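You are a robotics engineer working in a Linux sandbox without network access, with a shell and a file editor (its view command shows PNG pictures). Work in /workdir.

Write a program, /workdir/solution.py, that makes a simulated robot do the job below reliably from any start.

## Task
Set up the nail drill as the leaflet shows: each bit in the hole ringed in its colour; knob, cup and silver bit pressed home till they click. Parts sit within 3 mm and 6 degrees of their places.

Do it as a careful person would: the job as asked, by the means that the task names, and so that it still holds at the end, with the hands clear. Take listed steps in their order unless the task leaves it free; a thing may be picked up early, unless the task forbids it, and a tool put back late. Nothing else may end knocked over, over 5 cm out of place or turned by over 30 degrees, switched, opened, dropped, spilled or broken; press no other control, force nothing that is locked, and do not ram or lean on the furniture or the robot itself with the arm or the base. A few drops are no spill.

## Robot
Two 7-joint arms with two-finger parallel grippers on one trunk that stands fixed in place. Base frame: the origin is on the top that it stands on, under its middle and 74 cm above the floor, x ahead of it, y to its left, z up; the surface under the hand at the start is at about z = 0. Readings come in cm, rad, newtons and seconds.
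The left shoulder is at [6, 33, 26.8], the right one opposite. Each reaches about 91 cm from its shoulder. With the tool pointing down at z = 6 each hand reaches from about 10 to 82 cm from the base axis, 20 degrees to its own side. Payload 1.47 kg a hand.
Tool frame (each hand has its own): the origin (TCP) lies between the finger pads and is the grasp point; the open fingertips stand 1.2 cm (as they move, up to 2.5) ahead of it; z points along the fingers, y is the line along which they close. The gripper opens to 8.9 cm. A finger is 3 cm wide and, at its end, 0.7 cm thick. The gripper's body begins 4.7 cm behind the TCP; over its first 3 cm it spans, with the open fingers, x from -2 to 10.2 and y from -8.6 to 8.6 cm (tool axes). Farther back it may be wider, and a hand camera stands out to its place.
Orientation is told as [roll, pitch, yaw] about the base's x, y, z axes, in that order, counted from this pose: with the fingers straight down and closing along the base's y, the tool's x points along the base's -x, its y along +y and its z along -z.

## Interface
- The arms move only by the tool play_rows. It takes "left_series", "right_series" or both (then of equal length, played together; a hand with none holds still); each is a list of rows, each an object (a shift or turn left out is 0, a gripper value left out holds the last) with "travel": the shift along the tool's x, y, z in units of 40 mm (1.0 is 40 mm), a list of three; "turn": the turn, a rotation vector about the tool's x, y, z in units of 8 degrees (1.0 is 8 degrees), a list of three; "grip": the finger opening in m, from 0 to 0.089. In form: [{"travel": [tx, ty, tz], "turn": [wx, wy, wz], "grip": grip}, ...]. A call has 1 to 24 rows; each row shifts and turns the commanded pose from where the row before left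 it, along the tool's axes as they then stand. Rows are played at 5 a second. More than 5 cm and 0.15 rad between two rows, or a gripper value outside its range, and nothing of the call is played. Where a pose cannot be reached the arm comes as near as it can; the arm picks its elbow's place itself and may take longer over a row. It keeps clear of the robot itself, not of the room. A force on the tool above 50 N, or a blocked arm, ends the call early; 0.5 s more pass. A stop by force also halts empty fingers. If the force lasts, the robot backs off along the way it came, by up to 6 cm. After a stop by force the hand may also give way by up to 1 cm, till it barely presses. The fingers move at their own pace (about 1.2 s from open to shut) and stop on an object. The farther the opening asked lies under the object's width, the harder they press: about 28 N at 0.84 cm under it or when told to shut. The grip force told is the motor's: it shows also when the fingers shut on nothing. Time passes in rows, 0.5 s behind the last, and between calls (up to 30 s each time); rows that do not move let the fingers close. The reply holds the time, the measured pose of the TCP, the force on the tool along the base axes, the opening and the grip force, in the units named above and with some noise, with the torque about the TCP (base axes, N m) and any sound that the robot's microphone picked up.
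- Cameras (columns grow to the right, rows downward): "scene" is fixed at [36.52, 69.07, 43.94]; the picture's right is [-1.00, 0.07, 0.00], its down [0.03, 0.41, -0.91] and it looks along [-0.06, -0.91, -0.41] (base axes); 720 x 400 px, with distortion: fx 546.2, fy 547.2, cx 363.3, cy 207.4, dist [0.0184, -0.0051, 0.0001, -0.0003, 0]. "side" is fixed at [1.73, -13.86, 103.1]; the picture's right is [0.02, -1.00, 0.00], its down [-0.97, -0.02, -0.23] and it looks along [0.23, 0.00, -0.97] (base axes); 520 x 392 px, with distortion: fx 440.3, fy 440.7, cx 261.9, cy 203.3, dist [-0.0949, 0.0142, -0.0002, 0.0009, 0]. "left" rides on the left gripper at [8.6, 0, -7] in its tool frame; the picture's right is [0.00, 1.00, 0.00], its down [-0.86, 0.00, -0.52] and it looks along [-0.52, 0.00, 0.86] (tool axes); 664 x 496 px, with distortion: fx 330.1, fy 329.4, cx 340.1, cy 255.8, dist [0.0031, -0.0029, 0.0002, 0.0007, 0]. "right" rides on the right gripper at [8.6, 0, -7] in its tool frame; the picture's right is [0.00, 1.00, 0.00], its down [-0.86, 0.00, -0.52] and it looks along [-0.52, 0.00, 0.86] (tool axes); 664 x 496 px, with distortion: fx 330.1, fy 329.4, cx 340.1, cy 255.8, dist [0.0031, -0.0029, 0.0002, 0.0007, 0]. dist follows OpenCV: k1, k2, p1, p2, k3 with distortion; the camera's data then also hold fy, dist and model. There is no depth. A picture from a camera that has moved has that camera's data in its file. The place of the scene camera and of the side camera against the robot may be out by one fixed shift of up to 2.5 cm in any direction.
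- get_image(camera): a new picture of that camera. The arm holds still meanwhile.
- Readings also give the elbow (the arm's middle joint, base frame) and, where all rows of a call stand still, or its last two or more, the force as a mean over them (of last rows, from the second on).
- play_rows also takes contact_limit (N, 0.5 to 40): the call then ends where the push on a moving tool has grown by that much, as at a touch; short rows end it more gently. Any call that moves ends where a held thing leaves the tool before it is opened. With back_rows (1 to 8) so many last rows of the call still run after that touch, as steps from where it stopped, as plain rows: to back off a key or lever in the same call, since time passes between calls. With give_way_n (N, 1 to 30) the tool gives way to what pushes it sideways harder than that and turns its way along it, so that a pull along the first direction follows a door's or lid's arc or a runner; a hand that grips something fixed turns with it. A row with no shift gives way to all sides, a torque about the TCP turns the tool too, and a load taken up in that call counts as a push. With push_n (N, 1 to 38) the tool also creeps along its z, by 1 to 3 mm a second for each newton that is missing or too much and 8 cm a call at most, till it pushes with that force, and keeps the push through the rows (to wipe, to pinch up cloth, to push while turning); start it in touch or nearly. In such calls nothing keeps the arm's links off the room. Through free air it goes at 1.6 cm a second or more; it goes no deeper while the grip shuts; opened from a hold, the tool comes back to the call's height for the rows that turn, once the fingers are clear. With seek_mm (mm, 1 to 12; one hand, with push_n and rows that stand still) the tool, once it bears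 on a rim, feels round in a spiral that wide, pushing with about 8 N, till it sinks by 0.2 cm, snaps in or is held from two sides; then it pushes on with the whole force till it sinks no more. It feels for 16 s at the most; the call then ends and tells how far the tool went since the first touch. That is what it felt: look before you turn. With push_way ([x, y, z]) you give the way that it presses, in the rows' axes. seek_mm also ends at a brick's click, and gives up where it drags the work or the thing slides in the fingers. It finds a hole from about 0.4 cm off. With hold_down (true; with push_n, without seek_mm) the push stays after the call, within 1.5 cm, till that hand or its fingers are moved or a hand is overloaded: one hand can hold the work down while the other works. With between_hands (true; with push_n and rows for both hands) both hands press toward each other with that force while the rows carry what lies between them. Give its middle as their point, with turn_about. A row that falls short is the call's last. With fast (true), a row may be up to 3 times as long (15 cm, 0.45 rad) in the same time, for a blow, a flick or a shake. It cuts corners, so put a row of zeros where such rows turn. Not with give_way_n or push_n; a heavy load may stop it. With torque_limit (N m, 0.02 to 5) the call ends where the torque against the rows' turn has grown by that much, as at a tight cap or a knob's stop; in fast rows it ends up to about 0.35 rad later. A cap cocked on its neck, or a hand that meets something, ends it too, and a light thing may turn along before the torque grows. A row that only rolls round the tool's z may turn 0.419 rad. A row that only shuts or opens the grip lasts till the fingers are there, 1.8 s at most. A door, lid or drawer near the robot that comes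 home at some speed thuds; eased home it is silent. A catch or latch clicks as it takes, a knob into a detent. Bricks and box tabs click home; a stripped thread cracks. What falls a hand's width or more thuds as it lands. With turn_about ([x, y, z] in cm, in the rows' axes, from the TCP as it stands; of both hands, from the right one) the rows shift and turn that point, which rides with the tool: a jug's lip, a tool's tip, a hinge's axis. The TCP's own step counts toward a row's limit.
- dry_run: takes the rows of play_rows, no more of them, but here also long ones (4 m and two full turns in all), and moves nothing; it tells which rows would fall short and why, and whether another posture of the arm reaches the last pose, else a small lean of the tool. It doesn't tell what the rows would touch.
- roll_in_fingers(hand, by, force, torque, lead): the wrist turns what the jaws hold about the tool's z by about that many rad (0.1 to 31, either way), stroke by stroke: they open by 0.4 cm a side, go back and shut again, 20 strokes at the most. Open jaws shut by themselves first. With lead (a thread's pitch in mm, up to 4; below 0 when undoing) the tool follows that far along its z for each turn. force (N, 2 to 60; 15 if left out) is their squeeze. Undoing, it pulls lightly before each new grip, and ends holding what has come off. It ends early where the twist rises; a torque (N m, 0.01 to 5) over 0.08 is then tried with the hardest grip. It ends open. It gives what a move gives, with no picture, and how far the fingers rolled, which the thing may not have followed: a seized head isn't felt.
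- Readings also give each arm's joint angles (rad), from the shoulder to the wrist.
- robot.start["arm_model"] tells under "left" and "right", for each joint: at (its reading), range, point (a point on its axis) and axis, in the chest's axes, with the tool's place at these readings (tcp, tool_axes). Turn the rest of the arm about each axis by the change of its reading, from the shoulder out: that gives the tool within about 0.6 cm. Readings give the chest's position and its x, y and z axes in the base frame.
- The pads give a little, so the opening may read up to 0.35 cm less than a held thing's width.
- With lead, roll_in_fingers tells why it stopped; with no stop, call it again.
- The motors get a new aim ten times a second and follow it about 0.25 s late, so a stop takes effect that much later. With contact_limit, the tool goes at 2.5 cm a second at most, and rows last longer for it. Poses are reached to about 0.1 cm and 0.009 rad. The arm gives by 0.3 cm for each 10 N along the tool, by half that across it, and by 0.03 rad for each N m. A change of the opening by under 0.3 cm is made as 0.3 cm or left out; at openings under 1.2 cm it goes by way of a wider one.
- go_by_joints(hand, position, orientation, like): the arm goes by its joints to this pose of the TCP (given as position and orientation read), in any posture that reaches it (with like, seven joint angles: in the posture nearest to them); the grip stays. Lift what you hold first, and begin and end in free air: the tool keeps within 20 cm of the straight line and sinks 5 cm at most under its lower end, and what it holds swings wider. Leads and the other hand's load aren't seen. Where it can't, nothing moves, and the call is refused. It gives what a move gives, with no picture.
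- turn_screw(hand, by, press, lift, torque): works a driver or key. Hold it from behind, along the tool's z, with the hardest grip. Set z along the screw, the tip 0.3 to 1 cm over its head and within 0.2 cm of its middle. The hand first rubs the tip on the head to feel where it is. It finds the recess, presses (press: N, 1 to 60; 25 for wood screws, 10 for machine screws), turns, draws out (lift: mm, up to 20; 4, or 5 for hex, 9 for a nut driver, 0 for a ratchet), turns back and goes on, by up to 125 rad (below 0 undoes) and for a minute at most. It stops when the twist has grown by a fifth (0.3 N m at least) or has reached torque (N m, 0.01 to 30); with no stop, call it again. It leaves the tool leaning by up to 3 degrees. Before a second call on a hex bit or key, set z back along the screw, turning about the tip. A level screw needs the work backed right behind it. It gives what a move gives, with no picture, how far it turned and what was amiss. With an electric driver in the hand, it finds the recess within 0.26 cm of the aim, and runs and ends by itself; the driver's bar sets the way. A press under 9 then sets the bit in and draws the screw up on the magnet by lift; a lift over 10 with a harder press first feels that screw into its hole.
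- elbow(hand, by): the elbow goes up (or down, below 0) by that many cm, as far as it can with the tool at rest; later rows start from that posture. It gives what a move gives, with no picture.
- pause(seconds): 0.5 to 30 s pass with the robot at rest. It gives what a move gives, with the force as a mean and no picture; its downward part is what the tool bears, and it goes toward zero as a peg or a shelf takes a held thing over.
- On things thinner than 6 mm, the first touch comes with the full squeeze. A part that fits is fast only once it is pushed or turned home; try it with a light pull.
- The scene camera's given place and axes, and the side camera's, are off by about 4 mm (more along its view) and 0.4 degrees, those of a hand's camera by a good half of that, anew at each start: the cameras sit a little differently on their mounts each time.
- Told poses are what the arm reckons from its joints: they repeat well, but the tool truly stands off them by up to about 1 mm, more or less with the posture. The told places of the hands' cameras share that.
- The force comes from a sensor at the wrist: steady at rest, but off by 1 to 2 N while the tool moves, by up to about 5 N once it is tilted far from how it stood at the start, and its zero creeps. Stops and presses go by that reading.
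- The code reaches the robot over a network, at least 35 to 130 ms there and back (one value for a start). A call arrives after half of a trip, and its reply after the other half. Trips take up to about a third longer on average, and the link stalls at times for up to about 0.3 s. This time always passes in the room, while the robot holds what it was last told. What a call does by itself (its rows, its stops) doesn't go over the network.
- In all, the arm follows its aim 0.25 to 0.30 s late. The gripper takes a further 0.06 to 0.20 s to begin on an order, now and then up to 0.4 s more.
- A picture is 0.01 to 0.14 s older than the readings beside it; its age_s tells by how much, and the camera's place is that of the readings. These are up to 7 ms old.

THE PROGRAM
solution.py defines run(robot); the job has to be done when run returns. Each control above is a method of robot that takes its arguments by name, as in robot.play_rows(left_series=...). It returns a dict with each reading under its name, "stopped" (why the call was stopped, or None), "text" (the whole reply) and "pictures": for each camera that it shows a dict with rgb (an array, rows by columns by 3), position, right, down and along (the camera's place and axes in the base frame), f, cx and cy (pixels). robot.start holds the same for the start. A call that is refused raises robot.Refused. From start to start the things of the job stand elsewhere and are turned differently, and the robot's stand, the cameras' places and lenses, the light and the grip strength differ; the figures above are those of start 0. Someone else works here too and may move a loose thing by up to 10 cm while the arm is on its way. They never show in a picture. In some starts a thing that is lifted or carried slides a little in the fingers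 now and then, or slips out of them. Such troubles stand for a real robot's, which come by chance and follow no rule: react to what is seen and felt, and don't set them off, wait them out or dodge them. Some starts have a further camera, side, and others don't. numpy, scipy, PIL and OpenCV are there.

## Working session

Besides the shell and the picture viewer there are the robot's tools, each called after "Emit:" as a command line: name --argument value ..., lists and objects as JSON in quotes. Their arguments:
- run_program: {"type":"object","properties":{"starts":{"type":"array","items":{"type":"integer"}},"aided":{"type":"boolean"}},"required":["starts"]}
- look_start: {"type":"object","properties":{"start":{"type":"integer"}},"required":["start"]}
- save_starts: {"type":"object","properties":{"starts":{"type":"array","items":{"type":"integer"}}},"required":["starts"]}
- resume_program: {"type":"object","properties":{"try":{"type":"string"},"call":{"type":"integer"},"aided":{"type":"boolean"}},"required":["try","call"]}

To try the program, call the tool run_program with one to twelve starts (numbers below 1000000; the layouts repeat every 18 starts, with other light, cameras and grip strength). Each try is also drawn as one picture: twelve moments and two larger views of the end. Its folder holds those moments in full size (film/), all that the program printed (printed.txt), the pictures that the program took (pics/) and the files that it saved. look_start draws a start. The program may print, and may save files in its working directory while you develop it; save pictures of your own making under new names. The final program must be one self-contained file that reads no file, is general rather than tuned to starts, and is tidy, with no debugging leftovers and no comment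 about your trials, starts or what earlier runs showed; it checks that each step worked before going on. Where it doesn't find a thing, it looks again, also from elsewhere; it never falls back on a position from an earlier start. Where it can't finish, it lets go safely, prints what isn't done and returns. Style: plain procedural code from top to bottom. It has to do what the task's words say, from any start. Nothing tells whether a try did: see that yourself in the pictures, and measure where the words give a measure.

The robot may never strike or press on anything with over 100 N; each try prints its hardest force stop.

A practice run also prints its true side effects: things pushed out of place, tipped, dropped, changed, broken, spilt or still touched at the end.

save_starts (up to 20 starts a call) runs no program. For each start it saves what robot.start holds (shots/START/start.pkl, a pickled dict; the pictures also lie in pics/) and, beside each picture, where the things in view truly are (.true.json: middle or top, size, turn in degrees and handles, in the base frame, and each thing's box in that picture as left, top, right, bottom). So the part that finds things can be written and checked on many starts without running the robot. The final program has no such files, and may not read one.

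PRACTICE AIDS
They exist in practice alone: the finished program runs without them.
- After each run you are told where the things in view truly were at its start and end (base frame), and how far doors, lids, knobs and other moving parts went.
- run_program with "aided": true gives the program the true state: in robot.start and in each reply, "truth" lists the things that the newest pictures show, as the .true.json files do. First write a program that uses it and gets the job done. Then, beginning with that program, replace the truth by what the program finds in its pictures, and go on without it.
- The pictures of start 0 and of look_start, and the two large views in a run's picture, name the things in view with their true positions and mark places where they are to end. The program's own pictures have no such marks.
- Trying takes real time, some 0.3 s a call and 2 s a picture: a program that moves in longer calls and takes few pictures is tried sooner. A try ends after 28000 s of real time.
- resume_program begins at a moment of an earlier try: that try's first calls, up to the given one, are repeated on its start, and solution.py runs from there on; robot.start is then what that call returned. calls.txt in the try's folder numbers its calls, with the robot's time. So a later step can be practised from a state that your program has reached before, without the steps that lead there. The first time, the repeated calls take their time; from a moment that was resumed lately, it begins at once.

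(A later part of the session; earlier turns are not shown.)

View /workdir/v/a.png

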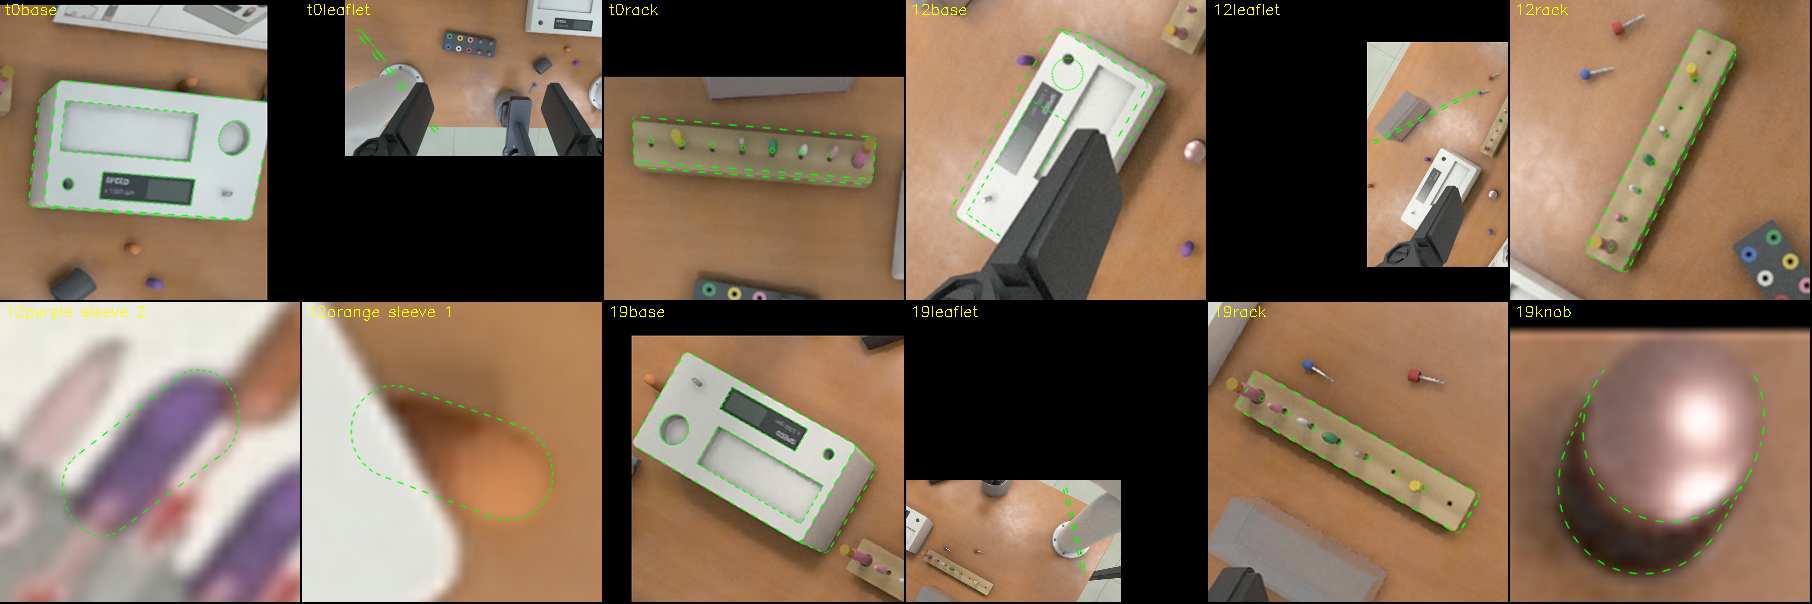

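```bash
cd /workdir && ls -la . dev runs | head -100 && wc -l dev/*.py && cat dev/p1_kin.py
```

```text
.:
total 68
drwxr-xr-x  8 agent agent  4096 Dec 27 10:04 .
drwxr-xr-x 22 root  root   4096 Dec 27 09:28 ..
drwxr-xr-x  2 agent agent  4096 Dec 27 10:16 dev
-rw-r--r--  1 agent agent   416 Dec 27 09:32 mont.py
drwxr-xr-x  2 agent agent  4096 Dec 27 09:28 pics
drwxr-xr-x 24 agent agent  4096 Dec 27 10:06 runs
drwxr-xr-x 20 agent agent  4096 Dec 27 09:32 shots
-rw-r--r--  1 agent agent 26221 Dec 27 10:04 solution.py
drwxr-xr-x  3 agent agent  4096 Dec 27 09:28 start0
-rw-r--r--  1 agent agent   423 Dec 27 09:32 summ.py
drwxr-xr-x  2 agent agent  4096 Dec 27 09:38 v

dev:
total 144
drwxr-xr-x 2 agent agent  4096 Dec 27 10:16 .
drwxr-xr-x 8 agent agent  4096 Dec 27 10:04 ..
-rw-r--r-- 1 agent agent  3290 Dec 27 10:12 ba.py
-rw-r--r-- 1 agent agent  3279 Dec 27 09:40 base.py
-rw-r--r-- 1 agent agent   455 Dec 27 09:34 e1.py
-rw-r--r-- 1 agent agent  1089 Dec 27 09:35 e2.py
-rw-r--r-- 1 agent agent  2623 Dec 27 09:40 e3.py
-rw-r--r-- 1 agent agent  1456 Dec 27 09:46 e4.py
-rw-r--r-- 1 agent agent  1365 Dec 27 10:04 e5.py
-rw-r--r-- 1 agent agent  2911 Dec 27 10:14 env.py
-rw-r--r-- 1 agent agent  2662 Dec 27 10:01 log.py
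-rw-r--r-- 1 agent agent   664 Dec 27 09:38 mont.py
-rw-r--r-- 1 agent agent  7795 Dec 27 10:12 p1_kin.py
-rw-r--r-- 1 agent agent  9686 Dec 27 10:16 p2_models.py
-rw-r--r-- 1 agent agent 11546 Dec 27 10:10 p3_plan.py
-rw-r--r-- 1 agent agent  4277 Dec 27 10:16 p4_cam.py
-rw-r--r-- 1 agent agent  6019 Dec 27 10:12 p5_fit.py
-rw-r--r-- 1 agent agent 11725 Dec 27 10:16 p6_find.py
-rw-r--r-- 1 agent agent  2109 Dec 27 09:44 rect.py
-rw-r--r-- 1 agent agent  1109 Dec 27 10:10 t1.py
-rw-r--r-- 1 agent agent   541 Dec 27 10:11 t2.py
-rw-r--r-- 1 agent agent  2764 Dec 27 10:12 t3.py
-rw-r--r-- 1 agent agent  1405 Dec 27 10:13 t4.py
-rw-r--r-- 1 agent agent  2238 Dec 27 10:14 t5.py
-rw-r--r-- 1 agent agent  1741 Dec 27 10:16 t6.py
-rw-r--r-- 1 agent agent  1394 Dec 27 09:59 t_ik.py
-rw-r--r-- 1 agent agent  1122 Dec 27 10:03 vw.py

runs:
total 96
drwxr-xr-x 24 agent agent 4096 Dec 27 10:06 .
drwxr-xr-x  8 agent agent 4096 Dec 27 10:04 ..
drwxr-xr-x  3 agent agent 4096 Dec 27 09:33 002_start12
drwxr-xr-x  4 agent agent 4096 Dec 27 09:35 003_start0
drwxr-xr-x  4 agent agent 4096 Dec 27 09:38 004_start0
drwxr-xr-x  4 agent agent 4096 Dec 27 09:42 005_start0
drwxr-xr-x  4 agent agent 4096 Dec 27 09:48 006_start10
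drwxr-xr-x  4 agent agent 4096 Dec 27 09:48 006_start13
drwxr-xr-x  4 agent agent 4096 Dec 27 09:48 006_start17
drwxr-xr-x  4 agent agent 4096 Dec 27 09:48 006_start7
drwxr-xr-x  4 agent agent 4096 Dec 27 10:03 007_start0
drwxr-xr-x  4 agent agent 4096 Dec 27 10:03 007_start12
drwxr-xr-x  4 agent agent 4096 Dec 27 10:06 008_start19
drwxr-xr-x  4 agent agent 4096 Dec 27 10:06 008_start20
drwxr-xr-x  4 agent agent 4096 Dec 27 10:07 008_start21
drwxr-xr-x  4 agent agent 4096 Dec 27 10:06 008_start22
drwxr-xr-x  4 agent agent 4096 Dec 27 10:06 008_start23
drwxr-xr-x  4 agent agent 4096 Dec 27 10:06 008_start24
drwxr-xr-x  4 agent agent 4096 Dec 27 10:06 008_start25
drwxr-xr-x  4 agent agent 4096 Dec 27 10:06 008_start26
drwxr-xr-x  4 agent agent 4096 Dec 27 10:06 008_start27
drwxr-xr-x  4 agent agent 4096 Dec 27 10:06 008_start28
drwxr-xr-x  4 agent agent 4096 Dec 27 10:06 008_start29
drwxr-xr-x  4 agent agent 4096 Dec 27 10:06 008_start31
   62 dev/ba.py
   79 dev/base.py
   16 dev/e1.py
   28 dev/e2.py
   50 dev/e3.py
   26 dev/e4.py
   27 dev/e5.py
   46 dev/env.py
   67 dev/log.py
   13 dev/mont.py
  184 dev/p1_kin.py
  162 dev/p2_models.py
  255 dev/p3_plan.py
   91 dev/p4_cam.py
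  108 dev/p5_fit.py
  206 dev/p6_find.py
   35 dev/rect.py
   20 dev/t1.py
   12 dev/t2.py
   30 dev/t3.py
   26 dev/t4.py
   41 dev/t5.py
   33 dev/t6.py
   30 dev/t_ik.py
   17 dev/vw.py
 1664 total
"""Sets up the nail drill station as its leaflet shows. Lengths are in cm, angles in rad."""
import cv2
import numpy as np
from scipy import ndimage
from scipy.sparse import csgraph
from scipy.spatial.transform import Rotation

HANDS = ("left", "right")
X, Y, Z = np.eye(3)
TOOL_DOWN = np.diag([-1.0, 1.0, -1.0])
OPEN = 8.9
W = {}


# ---------------------------------------------------------------- geometry

def unit(v):
    return v / np.linalg.norm(v, axis=-1, keepdims=True)


def rot(vector):
    return Rotation.from_rotvec(vector).as_matrix()


def frame(place=(0, 0, 0), turn=(0, 0, 0)):
    """A pose from a place and a rotation vector or matrix."""
    pose = np.eye(4)
    pose[:3, :3] = rot(turn) if np.ndim(turn) == 1 else turn
    pose[:3, 3] = place
    return pose


def axis_frame(place, axis):
    """A pose whose z is the axis and whose y is level."""
    z = unit(np.asarray(axis, float))
    y = unit(np.cross(Z, z)) if abs(z[2]) < 0.999 else unit(np.cross(z, X))
    return frame(place, np.column_stack([np.cross(y, z), y, z]))


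def inv(pose):
    return np.linalg.inv(pose)


def apply(pose, points):
    return np.asarray(points, float) @ np.swapaxes(pose[..., :3, :3], -1, -2) + (
        pose[:3, 3] if pose.ndim == 2 else pose[:, None, :3, 3])


def shifted(pose, shift):
    pose = pose.copy()
    pose[..., :3, 3] += shift
    return pose


def turn_between(a, b):
    return Rotation.from_matrix(b[..., :3, :3] @ np.swapaxes(a[..., :3, :3], -1, -2)).as_rotvec()


def between(a, b, share):
    return frame(a[:3, 3] + share * (b[:3, 3] - a[:3, 3]), rot(share * turn_between(a, b)) @ a[:3, :3])


def yaw_of(pose):
    return np.arctan2(pose[1, 0], pose[0, 0])


def wrap(angle):
    return (angle + np.pi) % (2 * np.pi) - np.pi


# ---------------------------------------------------------------- the arms

# Balls that cover the upright right arm: link, place from the shoulder, radius.
ARM_BALLS = np.array([
    (1, 0, 0, -7, 5), (1, 0, 0, 0, 5), (1, 0, 4, 0, 5),
    (2, 0, 8, 0, 5), (2, 0, 8, 7, 5), (2, 0, 8, 13, 5), (2, 0, 4, 13, 5), (2, 0, 0, 14, 5),
    (3, 0, 0, 19, 4.8), (3, 2, 0, 24, 4.8), (3, 5.2, 0, 29.3, 5), (3, 5.2, -3, 29.3, 5),
    (4, 5.2, -7, 29.3, 4.8), (4, 1.5, -7, 34, 4.8), (4, -2.5, -6, 39, 4.8), (4, -2.5, -1, 40, 4.8),
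    (4, -2.5, 0, 45, 4.6), (5, -2.5, 0, 50, 4.4), (5, -2.5, -4, 54, 3.8), (5, -2.5, -6.5, 59, 3.6),
    (5, -2.5, -6, 63.5, 4.2), (6, -2.5, 0, 63.5, 4.6), (6, -6.5, 0, 63.5, 4.6), (6, -10.1, 0, 61, 4.4),
    (6, -10.1, 0, 65, 4.4), (6, -10.1, 0, 69, 4.4)])
# Balls that cover the gripper's body and its camera, in the tool frame.
BODY_BALLS = np.array(
    [(0, 0, -16, 4.4), (0, 1.6, -12, 4), (0, -1.6, -12, 4)]
    + [(0, y, -8, 3.2) for y in (-2.7, 0, 2.7)] + [(0, y, -6.2, 1.9) for y in (-3.6, 0, 3.6)]
    + [(-4.4, y, z, 1.9) for y in (-1, 1) for z in (-9, -12)]
    + [(8.6, 0, -7, 2.0), (9.6, 0, -8.6, 2.0), (6.5, 0, -9.5, 1.1), (4.6, 0, -10.7, 1.1)])


def fingertip(width):
    """How far the fingertips stand ahead of the TCP at an opening."""
    return np.sqrt(30.25 - (width / 2 - 0.9) ** 2) - 2.98


def finger_poses(width):
    """The two fingers in the tool frame: the origin at the pad's tip, y along the finger and z outward."""
    return [frame((0, side * width / 2, fingertip(width)), np.column_stack([-side * X, Z, side * Y])) for side in (-1, 1)]


def hand_balls(width):
    """Balls that cover the hand at an opening, in the tool frame; the fingers come last."""
    tip, y = fingertip(width), width / 2
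    finger = [(x, y + 0.33, tip - z, 0.33) for x in (-1.25, -0.62, 0, 0.62, 1.25) for z in (0.33, 1.0, 1.8, 2.7, 3.6)]
    finger += [(x, y + 0.85, tip - z, 0.5) for x in (-0.4, 0.4) for z in (1.3, 2.2, 3.2)]
    finger += [(x, y + 1.2, tip - 4.8, 0.9) for x in (-0.7, 0.7)]
    finger += [(0, y + 2.8, tip - 6.0, 1.2), (0, 5.0 + 0.42 * width * (1 - width / 33), tip - 7.4, 1.3)]
    finger = np.array(finger)
    return np.vstack([BODY_BALLS, finger, finger * (1, -1, 1, 1)])


def link_poses(hand, q):
    """How each link stands against the upright arm, for many postures at once."""
    arm = W["arm"][hand]
    q = np.atleast_2d(q)
    step = np.tile(np.eye(4), (len(q), 7, 1, 1))
    step[..., :3, :3] += np.sin(q)[..., None, None] * arm["k"] + (1 - np.cos(q))[..., None, None] * arm["kk"]
    step[..., :3, 3] = arm["point"] - (step[..., :3, :3] @ arm["point"][..., None])[..., 0]
    for i in range(1, 7):
        step[:, i] = step[:, i - 1] @ step[:, i]
    return step


def read_arms(start):
    """Turns the told arm model back to the upright posture."""
    W["arm"] = {}
    for hand in HANDS:
        told = start["arm_model"][hand]
        axis, point = unit(np.array(told["axis"])), np.array(told["point"]) + start["chest position"]
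        tool = frame(np.add(told["tcp"], start["chest position"]),
                     Rotation.from_matrix(np.transpose(told["tool_axes"])).as_matrix())
        for i in range(7):
            back = frame(point[i]) @ frame(turn=-told["at"][i] * axis[i]) @ frame(-point[i])
            axis[i + 1:], point[i + 1:] = axis[i + 1:] @ back[:3, :3].T, apply(back, point[i + 1:])
            tool = back @ tool
        k = np.array([np.cross(np.eye(3), a) for a in axis])
        W["arm"][hand] = dict(axis=axis, point=point, tool=tool, k=k, kk=k @ k, range=np.array(told["range"]).T)


def tool_poses(hand, q):
    return link_poses(hand, q)[:, 6] @ W["arm"][hand]["tool"]


def arm_balls(hand, links):
    arm = W["arm"][hand]
    centres = np.c_[ARM_BALLS[:, 1:4] * (1, arm["axis"][0, 2], 1) + arm["point"][0], np.ones(len(ARM_BALLS))]
    return (links[:, ARM_BALLS[:, 0].astype(int) - 1] @ centres[..., None])[..., :3, 0]


def solve(hand, goals, q, rounds):
    """Damped least squares from postures q to tool poses; tells which of them arrived."""
    arm = W["arm"][hand]
    low, high = arm["range"] + [[0.06], [-0.06]]
    for step in range(rounds + 1):
        links = link_poses(hand, q)
        tool = links[:, 6] @ arm["tool"]
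        miss = np.c_[goals[..., :3, 3] - tool[:, :3, 3], 20 * turn_between(tool, goals)]
        if step == rounds:
            return q, np.abs(miss).max(1) < 0.1
        axes = (links[..., :3, :3] @ arm["axis"][..., None])[..., 0]
        points = (links[..., :3, :3] @ arm["point"][..., None])[..., 0] + links[..., :3, 3]
        effect = np.concatenate([np.cross(axes, tool[:, None, :3, 3] - points), 20 * axes], 2)
        effect *= np.clip(np.minimum(q - low, high - q) / 0.3, 0.3, 1)[..., None]
        change = (effect @ np.linalg.solve(effect.transpose(0, 2, 1) @ effect + 2 * np.eye(6), miss[..., None]))[..., 0]
        change *= np.clip(np.minimum(q - low, high - q) / 0.3, 0.3, 1)
        q = np.clip(q + change / np.maximum(1, np.abs(change).max(1, keepdims=True) / 0.6), low, high)


def first_guesses(hand, goals):
    """For each tool pose, postures with the elbow upright or leaning and the wrist either way round."""
    arm = W["arm"][hand]
    wrist = goals[:, :3, 3] - 25 * goals[:, :3, 2] - arm["point"][0]
    heading = np.arctan2(wrist[:, 1], wrist[:, 0]) * arm["axis"][0, 2]
    stretch = np.clip(np.linalg.norm(wrist, axis=1) / 64, 0.2, 0.98)
    bend = 2 * np.arccos(stretch) + 0.3
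    lift = np.pi / 2 - np.arcsin(unit(wrist)[:, 2]) - np.arccos(stretch)
    guesses = []
    for lean, flip in ((0, 0), (0.8, 0), (-0.8, 0), (0, 1.7), (0, -1.7), (0.8, -1.7), (-0.8, 1.7)):
        q = np.zeros((len(goals), 7))
        q[:, 0], q[:, 1], q[:, 2], q[:, 3], q[:, 4] = heading - lean, lift, lean, bend, flip
        q[:, 5] = np.pi - bend - lift
        rest = turn_between(tool_poses(hand, q), goals)
        q[:, 6] = np.sum(rest * goals[:, :3, 2], 1) * arm["axis"][6, 2]
        guesses.append(np.clip(q, *(arm["range"] + [[0.2], [-0.2]])))
    return np.stack(guesses, 1)
```

```bash
cd /workdir && cat dev/p2_models.py dev/p3_plan.py
```

```text
# ---------------------------------------------------------------- the things

# A thing is made of pieces. A piece is a profile of (radius, height, colour of the band that ends there),
# swept round a rectangular core; it stands as it does in the finished set-up, with its foot at the origin.

def piece(profile, core=(0, 0), at=(0, 0, 0), turn=(0, 0, 0), solid=True):
    return dict(profile=profile, core=np.array(core, float), place=frame(at, turn), solid=solid)


def box(length, width, height, rounding, colour, top=None, **where):
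    core = (length / 2 - rounding, width / 2 - rounding)
    profile = [(-min(core), 0, ""), (rounding, 0, colour), (rounding, height, colour), (-min(core), height, top or colour)]
    return piece(profile, core, **where)


def mark(at, bands, core=(0, 0)):
    """Flat bands on a top: the radius at which each begins and its colour."""
    ends = [radius for radius, _ in bands[1:]] + [-min(core)]
    profile = [(bands[0][0] + 0.1, 0, ""), (bands[0][0], 0, "")]
    return piece(profile + [(end, 0, colour) for end, (_, colour) in zip(ends, bands)], core, at, solid=False)


def turned(colour, *outline):
    """A solid of revolution from radii and heights."""
    return piece([(0, outline[0][1], "")] + [(r, z, colour) for r, z in outline] + [(0, outline[-1][1], colour)])


def bit(colour, *head):
    return [turned("steel", (0.09, 0), (0.15, 0.08), (0.15, head[0][1])), turned(colour, *head)]


BASE_TOP, BLOCK_TOP = 5.0, 2.0
RECESS, SHAFT, WELL, BRUSH_HOLE = (-3.8, 2.0), (8.55, -3.9), (8.55, 2.4), (-10.0, -4.0)
HOLES = [(x, y) for y in (1.5, -1.5) for x in (-5.8, -2.9, 0.0)]
PEGS = [(x, y) for y in (1.5, -1.5) for x in (2.9, 5.8)]
RACK_SLOTS = [-11.2 + 3.2 * i for i in range(8)]
LEAN = np.radians(32)

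SHAPES = {
    "finger": [box(2.9, 3.7, 0.2, 0.25, "dark", at=(0, -1.97, 0)), box(3.1, 4, 0.48, 0.3, "dark", at=(0, -2, 0.2)),
               box(1.45, 4.5, 0.7, 0.55, "dark", at=(0, -3, 0.68))],
    "base": [box(25, 13, BASE_TOP, 0.65, "shade", "white"),
             mark((-0.8, -3.9, BASE_TOP), [(0.01, "dark")], (5.48, 1.48)),
             mark((*RECESS, BASE_TOP), [(0.1, "shade")], (7.48, 2.48)),
             mark((*WELL, BASE_TOP), [(1.85, "shade")]), mark((*BRUSH_HOLE, BASE_TOP), [(0.65, "dark")]),
             piece([(0.3, 0, ""), (0.3, 1.0, ""), (0, 1.0, "")], at=(*SHAFT, BASE_TOP))],
    "leaflet": [box(42, 31, 0.4, 0.05, "white", at=(0, 8.3, 13.1), turn=X * (np.pi / 2 - LEAN)),
                box(42, 10, 7, 0.05, "", at=(0, 9.5, 0)), box(42, 5, 16, 0.05, "", at=(0, 13.5, 0)),
                box(42, 19, 1, 0.05, "", at=(0, 10, 0))],
    "rack": [box(26, 4.4, 2, 0.3, "wood")] + [mark((x, 0, 2), [(0.25, "hole")]) for x in RACK_SLOTS[:-1]],
    "rest": [box(8, 4, 0.5, 0.1, "grey")]
            + [box(0.6, 3, 1.3, 0.05, "", at=(x, 0, 0)) for x in (-3.2, 3.2)],
    "block": [box(15, 5, BLOCK_TOP, 0.3, "dark")]
             + [mark((x, y, BLOCK_TOP), [(0.755, "ring"), (0.333, "hole")]) for x, y in HOLES]
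             + [piece([(0.51, 0, ""), (0.51, 1.08, "dark"), (0.36, 1.4, "dark"), (0, 1.4, "grey")], at=(x, y, BLOCK_TOP))
                for x, y in PEGS],
    "hood": [box(15.7, 5.7, 5.5, 0.1, "clear")],
    "green bit": bit("green", (0.4, 2.7), (0.5, 2.85), (0.5, 3.7), (0.42, 4.15), (0.27, 4.5), (0.08, 4.7)),
    "yellow bit": bit("yellow", (0.42, 2.7), (0.5, 2.8), (0.5, 4.3), (0.42, 4.4)),
    "pink bit": bit("pink", (0.3, 2.7), (0.45, 2.9), (0.45, 3.15), (0.2, 4.3)),
    "white bit": bit("white", (0.2, 2.6), (0.36, 2.9), (0.4, 3.3), (0.31, 3.8), (0.05, 4.4)),
    "blue bit": bit("blue", *[(0.55 * np.sin(a), 3.15 - 0.55 * np.cos(a)) for a in np.linspace(0.28, 3.0, 10)]),
    "red bit": bit("red", (0.55, 2.6), (0.6, 2.65), (0.6, 3.65), (0.55, 3.7)),
    "silver bit": bit("steel", (0.3, 2.7), (0.35, 2.8), (0.35, 4.0), (0.28, 4.1)),
    "brush": [turned("pink", (0.5, 0), (0.6, 0.15), (0.6, 4.6), (0.5, 4.7)), turned("brass", (0.42, 4.7), (0.55, 6.2))],
    "purple sleeve": [turned("purple", (0.65, 0), (0.65, 1.8), (0.57, 1.9))],
    "orange sleeve": [turned("orange", (0.65, 0), (0.65, 1.8), (0.57, 1.9))],
    "knob": [piece([(0, 0, ""), (1.38, 0, "knurl"), (1.38, 1.3, "knurl"), (1.35, 1.5, "rose"), (1.2, 1.65, "rose"),
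                    (0, 1.7, "rose")])],
    "cup": [piece([(0, 0, ""), (1.78, 0, "dark"), (1.8, 4.4, "dark"), (1.35, 4.4, "dark"), (0, 4.4, "hole")])],
    "handpiece": [turned("rose", (1.1, 0), (1.2, 0.12), (1.2, 7.8)),
                  piece([(1.2, 7.8, ""), (1.05, 9.0, "dark"), (0.8, 10.3, "dark"), (0.72, 10.3, "dark"),
                         (0.5, 12, "steel"), (0, 12, "steel")])],
}

# The colour by which each thing is looked for.
KEYS = {"base": "white", "leaflet": "white", "rack": "wood", "rest": "grey", "block": "dark", "hood": "clear",
        "silver bit": "steel", "brush": "pink", "knob": "rose", "cup": "dark", "handpiece": "rose"}
KEYS.update({name: name.split()[0] for name in SHAPES if name not in KEYS})
# The ways in which each thing can rest: its tilt in degrees, and its height over the top.
RESTS = {name: [(0, 0)] for name in SHAPES}
RESTS.update({name: [(84, 0)] for name in SHAPES if name.endswith("bit")})
RESTS.update({"red bit": [(90, 0), (81, 0)], "blue bit": [(82.5, 0)], "brush": [(90, 0)], "cup": [(90, 0), (0, 0)],
              "handpiece": [(90, 0.6), (90, 0)], "purple sleeve": [(0, 0), (90, 0)], "orange sleeve": [(0, 0), (90, 0)]})
BENEATH = {"handpiece": ("rest",)}
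# How far a thing on a level top may be off its first estimate: three shifts and three turns.
ON_TOP = (1, 1, 0.03, 0.003, 0.003, 0.3)


def outline(core, radius, step):
    """Points round a rounded rectangle: their share of the core and their outward direction."""
    share, outward = [], []
    corners = np.array([(1, 1), (-1, 1), (-1, -1), (1, -1), (1, 1)])
    arc = 8 if radius > 0.45 else 4 if radius > 0.12 else 1
    for k in range(4):
        angles = np.pi / 2 * (k + np.arange(arc + 1) / arc)
        straight = int(np.ceil(2 * core[k % 2] / step))
        share += [corners[k]] * arc + list(np.linspace(corners[k], corners[k + 1], straight, endpoint=False))
        outward += [(np.cos(a), np.sin(a)) for a in list(angles[:-1]) + [angles[-1]] * straight]
    return np.array(share, float), np.array(outward)


def mesh(part):
    """The faces of a piece and those of its edges that can show in a picture."""
    core, profile = part["core"], part["profile"]
    radius = max(r for r, _, _ in profile)
    step = np.clip((core.max() + radius) / 7, 0.22, 2.0)
    rings, colours = [profile[0][:2]], []
    for (r0, z0, _), (r1, z1, colour) in zip(profile, profile[1:]):
        count = int(np.hypot(r1 - r0, z1 - z0) / step + 0.999)
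        rings += list(np.linspace((r0, z0), (r1, z1), count + 1)[1:])
        colours += [colour] * count
    r, z = np.array(rings).T[..., None, None]
    share, outward = outline(core, radius, step)
    flat = share * np.maximum(core + np.minimum(r, 0), 0) + outward * np.maximum(r, 0)
    corner = apply(part["place"], np.concatenate([flat, z + 0 * flat[..., :1]], -1))
    after = np.roll(corner, -1, 1)
    centre = (corner[1:] + corner[:-1] + after[1:] + after[:-1]) / 4
    area = np.linalg.norm(np.cross(after[1:] - corner[:-1], corner[1:] - after[:-1]), axis=-1) / 2
    side = unit(outward + np.roll(outward, -1, 0)) * np.diff(z, axis=0)
    normal = unit(np.concatenate([side, -np.diff(r, axis=0) + 0 * side[..., :1]], -1)) @ part["place"][:3, :3].T
    colour = np.broadcast_to(np.array(colours)[:, None], area.shape)
    face = np.arange(area.size).reshape(area.shape)
    start = np.vstack([corner[1:-1].reshape(-1, 3), after[:-1].reshape(-1, 3)])
    end = np.vstack([after[1:-1].reshape(-1, 3), after[1:].reshape(-1, 3)])
    one, two = np.r_[face[:-1].ravel(), face.ravel()], np.r_[face[1:].ravel(), np.roll(face, -1, 1).ravel()]
    centre, normal, colour = centre.reshape(-1, 3), normal.reshape(-1, 3), colour.ravel()
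    bend = np.sum(normal[one] * normal[two], 1)
    drawn = (colour[one] != "") | (colour[two] != "")
    sharp = (colour[one] != colour[two]) | (bend < 0.6)
    keep = drawn & (sharp | (bend < 0.9999)) & (np.linalg.norm(end - start, axis=1) > 0.01)
    return dict(centre=centre, normal=normal, colour=colour, area=area.ravel(), edge=(start + end)[keep] / 2,
                along=(end - start)[keep], one=normal[one[keep]], two=normal[two[keep]], sharp=sharp[keep],
                outer=np.full(keep.sum(), part["solid"]))


def kind(name):
    return name.rstrip(" 12")


def model(name):
    """The pieces of a thing joined, with the boxes that hold them and a few points on its skin."""
    models = W.setdefault("models", {})
    if kind(name) not in models:
        parts = SHAPES[kind(name)]
        meshes = [mesh(part) for part in parts]
        joined = {key: np.concatenate([one[key] for one in meshes]) for key in meshes[0]}
        joined["bulk"], owner = [], []
        for part, one in zip(parts, meshes):
            radii, heights = np.array([band[:2] for band in part["profile"]]).T
            owner += [len(joined["bulk"]) if part["solid"] else 0] * len(one["edge"])
            if part["solid"]:
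                size = (*(2 * (part["core"] + radii.max())), np.ptp(heights))
                joined["bulk"].append((part["place"] @ frame(Z * heights.min()), size, radii.max()))
        joined["owner"] = np.array(owner)
        joined["skin"] = joined["edge"][np.linspace(0, len(owner) - 1, 80).astype(int)]
        joined["middle"] = (joined["centre"].min(0) + joined["centre"].max(0)) / 2
        joined["reach"] = np.linalg.norm(joined["edge"] - joined["middle"], axis=1).max()
        models[kind(name)] = joined
    return models[kind(name)]


# ---------------------------------------------------------------- what is in the way

def slab(pose, size, rounding=0.0):
    """A box with rounded upright edges that stands on the pose's origin."""
    half = np.array(size, float) / 2
    return np.r_[inv(pose @ frame(half * Z))[:3].ravel(), half, rounding]


def post(foot, head, radius):
    axis = np.subtract(head, foot)
    return slab(axis_frame(foot, axis), (2 * radius, 2 * radius, np.linalg.norm(axis)), radius)


TRUNK = [post((-0.7, 0, 0), (-0.7, 0, 5.2), 5.4), post((-0.7, 0, 5), (-0.7, 0, 7), 4.2),
         slab(frame((-2.2, 0, 6.8)), (19.6, 5.6, 3.8), 0.5), post((-0.5, 0, 9), (-17, 0, 70), 2.2),
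         slab(frame((-15, 0, 64)), (20, 26, 22), 3)]
TRUNK += [part for y in (-33, 33) for part in (
    post((6, y, 0), (6, y, 1.4), 6.5), post((6, y, 0), (6, y, 17), 4.8), slab(frame((-1, y, 0)), (6, 6, 8)))]


def gaps(points, slabs):
    """The distance from each point to the nearest slab."""
    slabs = np.array(slabs, np.float32)
    flat = points.reshape(-1, 3).astype(np.float32)
    x, y, z = (np.abs(flat @ slabs[:, 4 * i:4 * i + 3].T + slabs[:, 4 * i + 3]) - slabs[:, 12 + i] for i in range(3))
    x, y = x + slabs[:, 15], y + slabs[:, 15]
    side = np.sqrt(np.maximum(x, 0) ** 2 + np.maximum(y, 0) ** 2) + np.minimum(np.maximum(x, y), 0) - slabs[:, 15]
    gap = np.sqrt(np.maximum(side, 0) ** 2 + np.maximum(z, 0) ** 2) + np.minimum(np.maximum(side, z), 0)
    return gap.min(1).reshape(points.shape[:-1])


def obstacles(skip=()):
    """The trunk, the wall and the things that are known, as slabs."""
    slabs = TRUNK + W["walls"]
    for name, pose in W["at"].items():
        if name not in skip:
            slabs += slabs_of(name, pose)
    return slabs


def other_hand(hand):
    return HANDS[1 - HANDS.index(hand)]


def robot_balls(hand, q):
    """Centres and radii of the balls that cover an arm with its open hand."""
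    links = link_poses(hand, q)
    balls = np.vstack([BODY_BALLS, [(0, y, z, 2.6) for y in (-5.5, 5.5) for z in (-4.5, -0.5)]])
    centres = np.concatenate([arm_balls(hand, links), apply(links[:, 6] @ W["arm"][hand]["tool"], balls[:, :3])], 1)
    return centres, np.r_[ARM_BALLS[:, 4], balls[:, 3]]


def ball_gaps(centres, radii, others, other_radii):
    apart = np.sum(centres ** 2, -1)[..., None] + np.sum(others ** 2, -1)[..., None, :]
    apart -= 2 * centres @ np.swapaxes(others, -1, -2)
    return (np.sqrt(np.maximum(apart, 0)) - radii[:, None] - other_radii).min((-1, -2))


def arm_room(hand, q, slabs, other=None):
    """The least gap of the arm's links to things, to the other arm and to its own hand."""
    centres, radii = robot_balls(hand, q)
    link = np.r_[ARM_BALLS[:, 0], np.full(len(radii) - len(ARM_BALLS), 7)]
    moving, near, far = (link > 2) & (link < 7), link < 4, link > 5
    room = (np.minimum(gaps(centres[:, moving], slabs), centres[:, moving, 2]) - radii[moving]).min(1)
    room = np.minimum(room, ball_gaps(centres[:, far], radii[far], centres[:, near], radii[near]))
    others, other_radii = robot_balls(other_hand(hand), W["q"][other_hand(hand)] if other is None else other)
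    return np.minimum(room, ball_gaps(centres, radii, others, other_radii) - 2)


def hand_gaps(tools, width, slabs):
    """The least gaps of the gripper's body and of the fingers at many tool poses."""
    balls = hand_balls(width)
    slabs = np.array(slabs)
    near = [gaps(tools[:, :3, 3], [one]).min() < 24 for one in slabs]
    centres = apply(tools, balls[:, :3])
    gap = np.minimum(gaps(centres, slabs[near]) if any(near) else 9, centres[..., 2] + 0.15) - balls[:, 3]
    return gap[:, :len(BODY_BALLS)].min(1), gap[:, len(BODY_BALLS):].min(1)


def free_room(hand, q, slabs):
    """The least gap of the arm, the hand and its load."""
    tools = tool_poses(hand, q)
    room = np.minimum(arm_room(hand, q, slabs) - 1, np.minimum(*hand_gaps(tools, W["width"][hand], slabs)))
    if W["held"].get(hand):
        name, grip = W["held"][hand]
        points = apply(tools @ grip, model(name)["skin"])
        room = np.minimum(room, np.minimum(gaps(points, slabs), points[..., 2]).min(1) - 0.5)
    return room


# ---------------------------------------------------------------- planning

def hand_costs(paths, width, slabs):
    """How cramped the hand is along each path of tool poses; infinite where it does not fit."""
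    ends = paths[:, -2:]
    nearly = shifted(ends[:, 1], 1.5 * unit(ends[:, 0, :3, 3] - ends[:, 1, :3, 3] + 1e-9))
    halfway = shifted(ends[:, 1], (ends[:, 0, :3, 3] - ends[:, 1, :3, 3]) / 2)
    tools = np.concatenate([paths, nearly[:, None], halfway[:, None]], 1)
    body, fingers = (gap.reshape(len(paths), -1) for gap in hand_gaps(tools.reshape(-1, 4, 4), width, slabs))
    start = np.minimum(body[:, 0], fingers[:, 0])
    body, fingers = body.min(1), fingers.min(1)
    cost = np.clip(1 - body / 2.5, 0, 1) ** 2 * 3 + np.clip(1 - fingers / 0.5, 0, 1) ** 2 * 3
    return np.where((body > 0.4) & (fingers > 0.05) & (start > 1.2), cost + np.clip(3 - start, 0, 3) / 2, np.inf)


def postures(hand, paths, slabs, other=None):
    """For each path of tool poses, the cost of the best posture that follows it, and that posture at its start."""
    low, high = W["arm"][hand]["range"]
    guesses = first_guesses(hand, paths[:, -1])
    guesses = np.concatenate([guesses, np.tile(W["q"][hand], (len(paths), 1, 1))], 1)
    count = guesses.shape[1]
    q, index = guesses.reshape(-1, 7), np.arange(len(paths) * count)
    cost = np.zeros(len(q))
    for step in range(paths.shape[1]):
        before = q
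        q, arrived = solve(hand, paths[index // count, -1 - step], q, 7 if step else 16)
        arrived &= (np.abs(q - before).max(1) < 0.9) | (step == 0)
        q, index, cost = q[arrived], index[arrived], cost[arrived]
        if not len(q):
            break
        room = arm_room(hand, q, slabs, other)
        strain = np.sum(np.clip(1 - np.minimum(q - low, high - q) / 0.4, 0, 1) ** 2, 1) * 3
        strain += np.clip(1 - room / 5, 0, 1) ** 2 * 4 + 0.25 * np.abs(q[:, 2]) + 0.15 * np.abs(q[:, 4])
        strain += np.clip(0.95 - q[:, 3], 0, 1) * 3 + np.clip(0.35 - np.abs(q[:, 5]), 0, 1) * 4
        fits = (room > 1.0) & (q[:, 3] > 0.5)
        q, index, cost = q[fits], index[fits], np.maximum(cost, strain)[fits]
        if not len(q):
            break
    costs, found = np.full(len(paths) * count, np.inf), np.zeros((len(paths) * count, 7))
    costs[index], found[index] = cost + 0.06 * np.linalg.norm(q - W["q"][hand], axis=1), q
    best = costs.reshape(-1, count).argmin(1) + count * np.arange(len(paths))
    return costs[best], found[best]


def sweep(a, b):
    return np.linspace(a, b, 2 + int(np.abs(b - a).sum() / 0.07))


def route(hand, goal):
    """Postures that lead to the goal through free air, or None."""
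    start, slabs = W["q"][hand], obstacles()
    ends = np.array([start, goal])
    lifts = np.array([(0, 0, 7), (0, 0, 15), (0, 0, 26), (8, 0, 12), (-10, 0, 14), (0, 10, 14), (0, -10, 14)])
    nodes = np.repeat(ends, len(lifts), 0)
    nodes = solve(hand, shifted(tool_poses(hand, nodes), np.tile(lifts, (2, 1))), nodes, 8)[0]
    spread = start + W["dice"].random((50, 1)) * (goal - start) + W["dice"].normal(0, 0.45, (50, 7)) - 0.3 * np.eye(7)[1]
    nodes = np.vstack([nodes, np.clip(spread, *(W["arm"][hand]["range"] + [[0.15], [-0.15]]))])
    end_room = free_room(hand, ends, slabs) - 0.3
    nodes = np.vstack([ends, nodes[(free_room(hand, nodes, slabs) > 3) & (nodes[:, 3] > 0.6)]])
    length = np.linalg.norm((nodes[:, None] - nodes) * (1, 1, 0.8, 1, 0.5, 0.6, 0.3), axis=2) + 0.5
    length[2 + 2 * len(lifts):] += 1
    clear = set()
    for _ in range(150):
        before = csgraph.dijkstra(length, indices=1, return_predecessors=True)[1]
        if before[0] < 0:
            return None
        way = [0]
        while way[-1] != 1:
            way.append(before[way[-1]])
        for a, b in zip(way, way[1:]):
            if (a, b) not in clear:
                q = sweep(nodes[a], nodes[b])
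                need = np.minimum(2.5, (end_room + 4 * np.linalg.norm(q[:, None] - ends, axis=2)).min(1))
                if np.any(free_room(hand, q, slabs) < need):
                    length[a, b] = length[b, a] = np.inf
                    break
                clear.add((a, b))
        else:
            return nodes[way[1:]]
    return None


# ---------------------------------------------------------------- moving

class Trouble(Exception):
    """A step did not work; its text says why."""


def note(reply):
    """Takes over the readings of a reply."""
    for hand in HANDS:
        turn = Rotation.from_euler("xyz", reply[hand + "_orientation"]).as_matrix() @ TOOL_DOWN
        W["tool"][hand] = frame(reply[hand + "_position"], turn)
        W["q"][hand] = np.array(reply[hand + "_joint angles"])
        W["width"][hand] = float(np.clip(reply[hand + "_width"], 0, OPEN))
        W["force"][hand] = np.array(reply[hand + "_contact_force"])
    return reply


def rows_between(a, b, step):
    count = int(np.ceil(max(np.linalg.norm(b[:3, 3] - a[:3, 3]) / step,
                            np.linalg.norm(turn_between(a, b)) / min(0.13, step / 12), 1)))
    rows = []
    for i in range(count):
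        change = inv(between(a, b, i / count)) @ between(a, b, (i + 1) / count)
        rows.append({"travel": (change[:3, 3] / 4).tolist(),
                     "turn": (turn_between(np.eye(4), change) / np.radians(8)).tolist()})
    return rows


def play(hand, rows, **options):
    """Plays rows until they end or something stops them."""
    for first in range(0, len(rows), 24):
        reply = note(W["robot"].play_rows(**{hand + "_series": rows[first:first + 24]}, **options))
        if reply["stopped"]:
            break
    return reply


def move(hand, *legs, width=None, **options):
    """Straight moves; each leg is a tool pose and the length of its rows."""
    rows, pose = [], W["tool"][hand]
    for goal, step in legs:
        rows += rows_between(pose, goal, step)
        pose = goal
    if width is not None:
        rows[0]["grip"] = float(width) / 100
    return play(hand, rows, **options)


def set_width(hand, width):
    return play(hand, [{"grip": float(np.clip(width, 0, OPEN)) / 100}])


def swing(hand, goal):
    """One move by joints, halved where the tool would stray from its straight line."""
    q = sweep(W["q"][hand], goal)
    tools = tool_poses(hand, q)
    places = tools[:, :3, 3]
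    stray = np.linalg.norm(places - np.linspace(places[0], places[-1], len(q)), axis=1).max()
    if stray > 15 or places[:, 2].min() < min(places[0, 2], places[-1, 2]) - 3:
        swing(hand, q[len(q) // 2])
        return swing(hand, goal)
    angles = Rotation.from_matrix(tools[-1, :3, :3] @ TOOL_DOWN).as_euler("xyz")
    try:
        reply = note(W["robot"].go_by_joints(hand=hand, position=places[-1].tolist(), orientation=angles.tolist(),
                                             like=goal.tolist()))
    except W["robot"].Refused as refusal:
        raise Trouble(f"the {hand} arm has no way there: {refusal}")
    if reply["stopped"]:
        raise Trouble(f"the {hand} arm was stopped on its way: {reply['stopped']}")


def travel(hand, goal):
    """Brings an arm through free air to a posture."""
    if np.abs(goal - W["q"][hand]).max() < 0.005:
        return
    way = route(hand, goal)
    way = route(hand, goal) if way is None else way
    if way is None:
        raise Trouble(f"the {hand} arm has no free way")
    for q in way:
        swing(hand, q)
```

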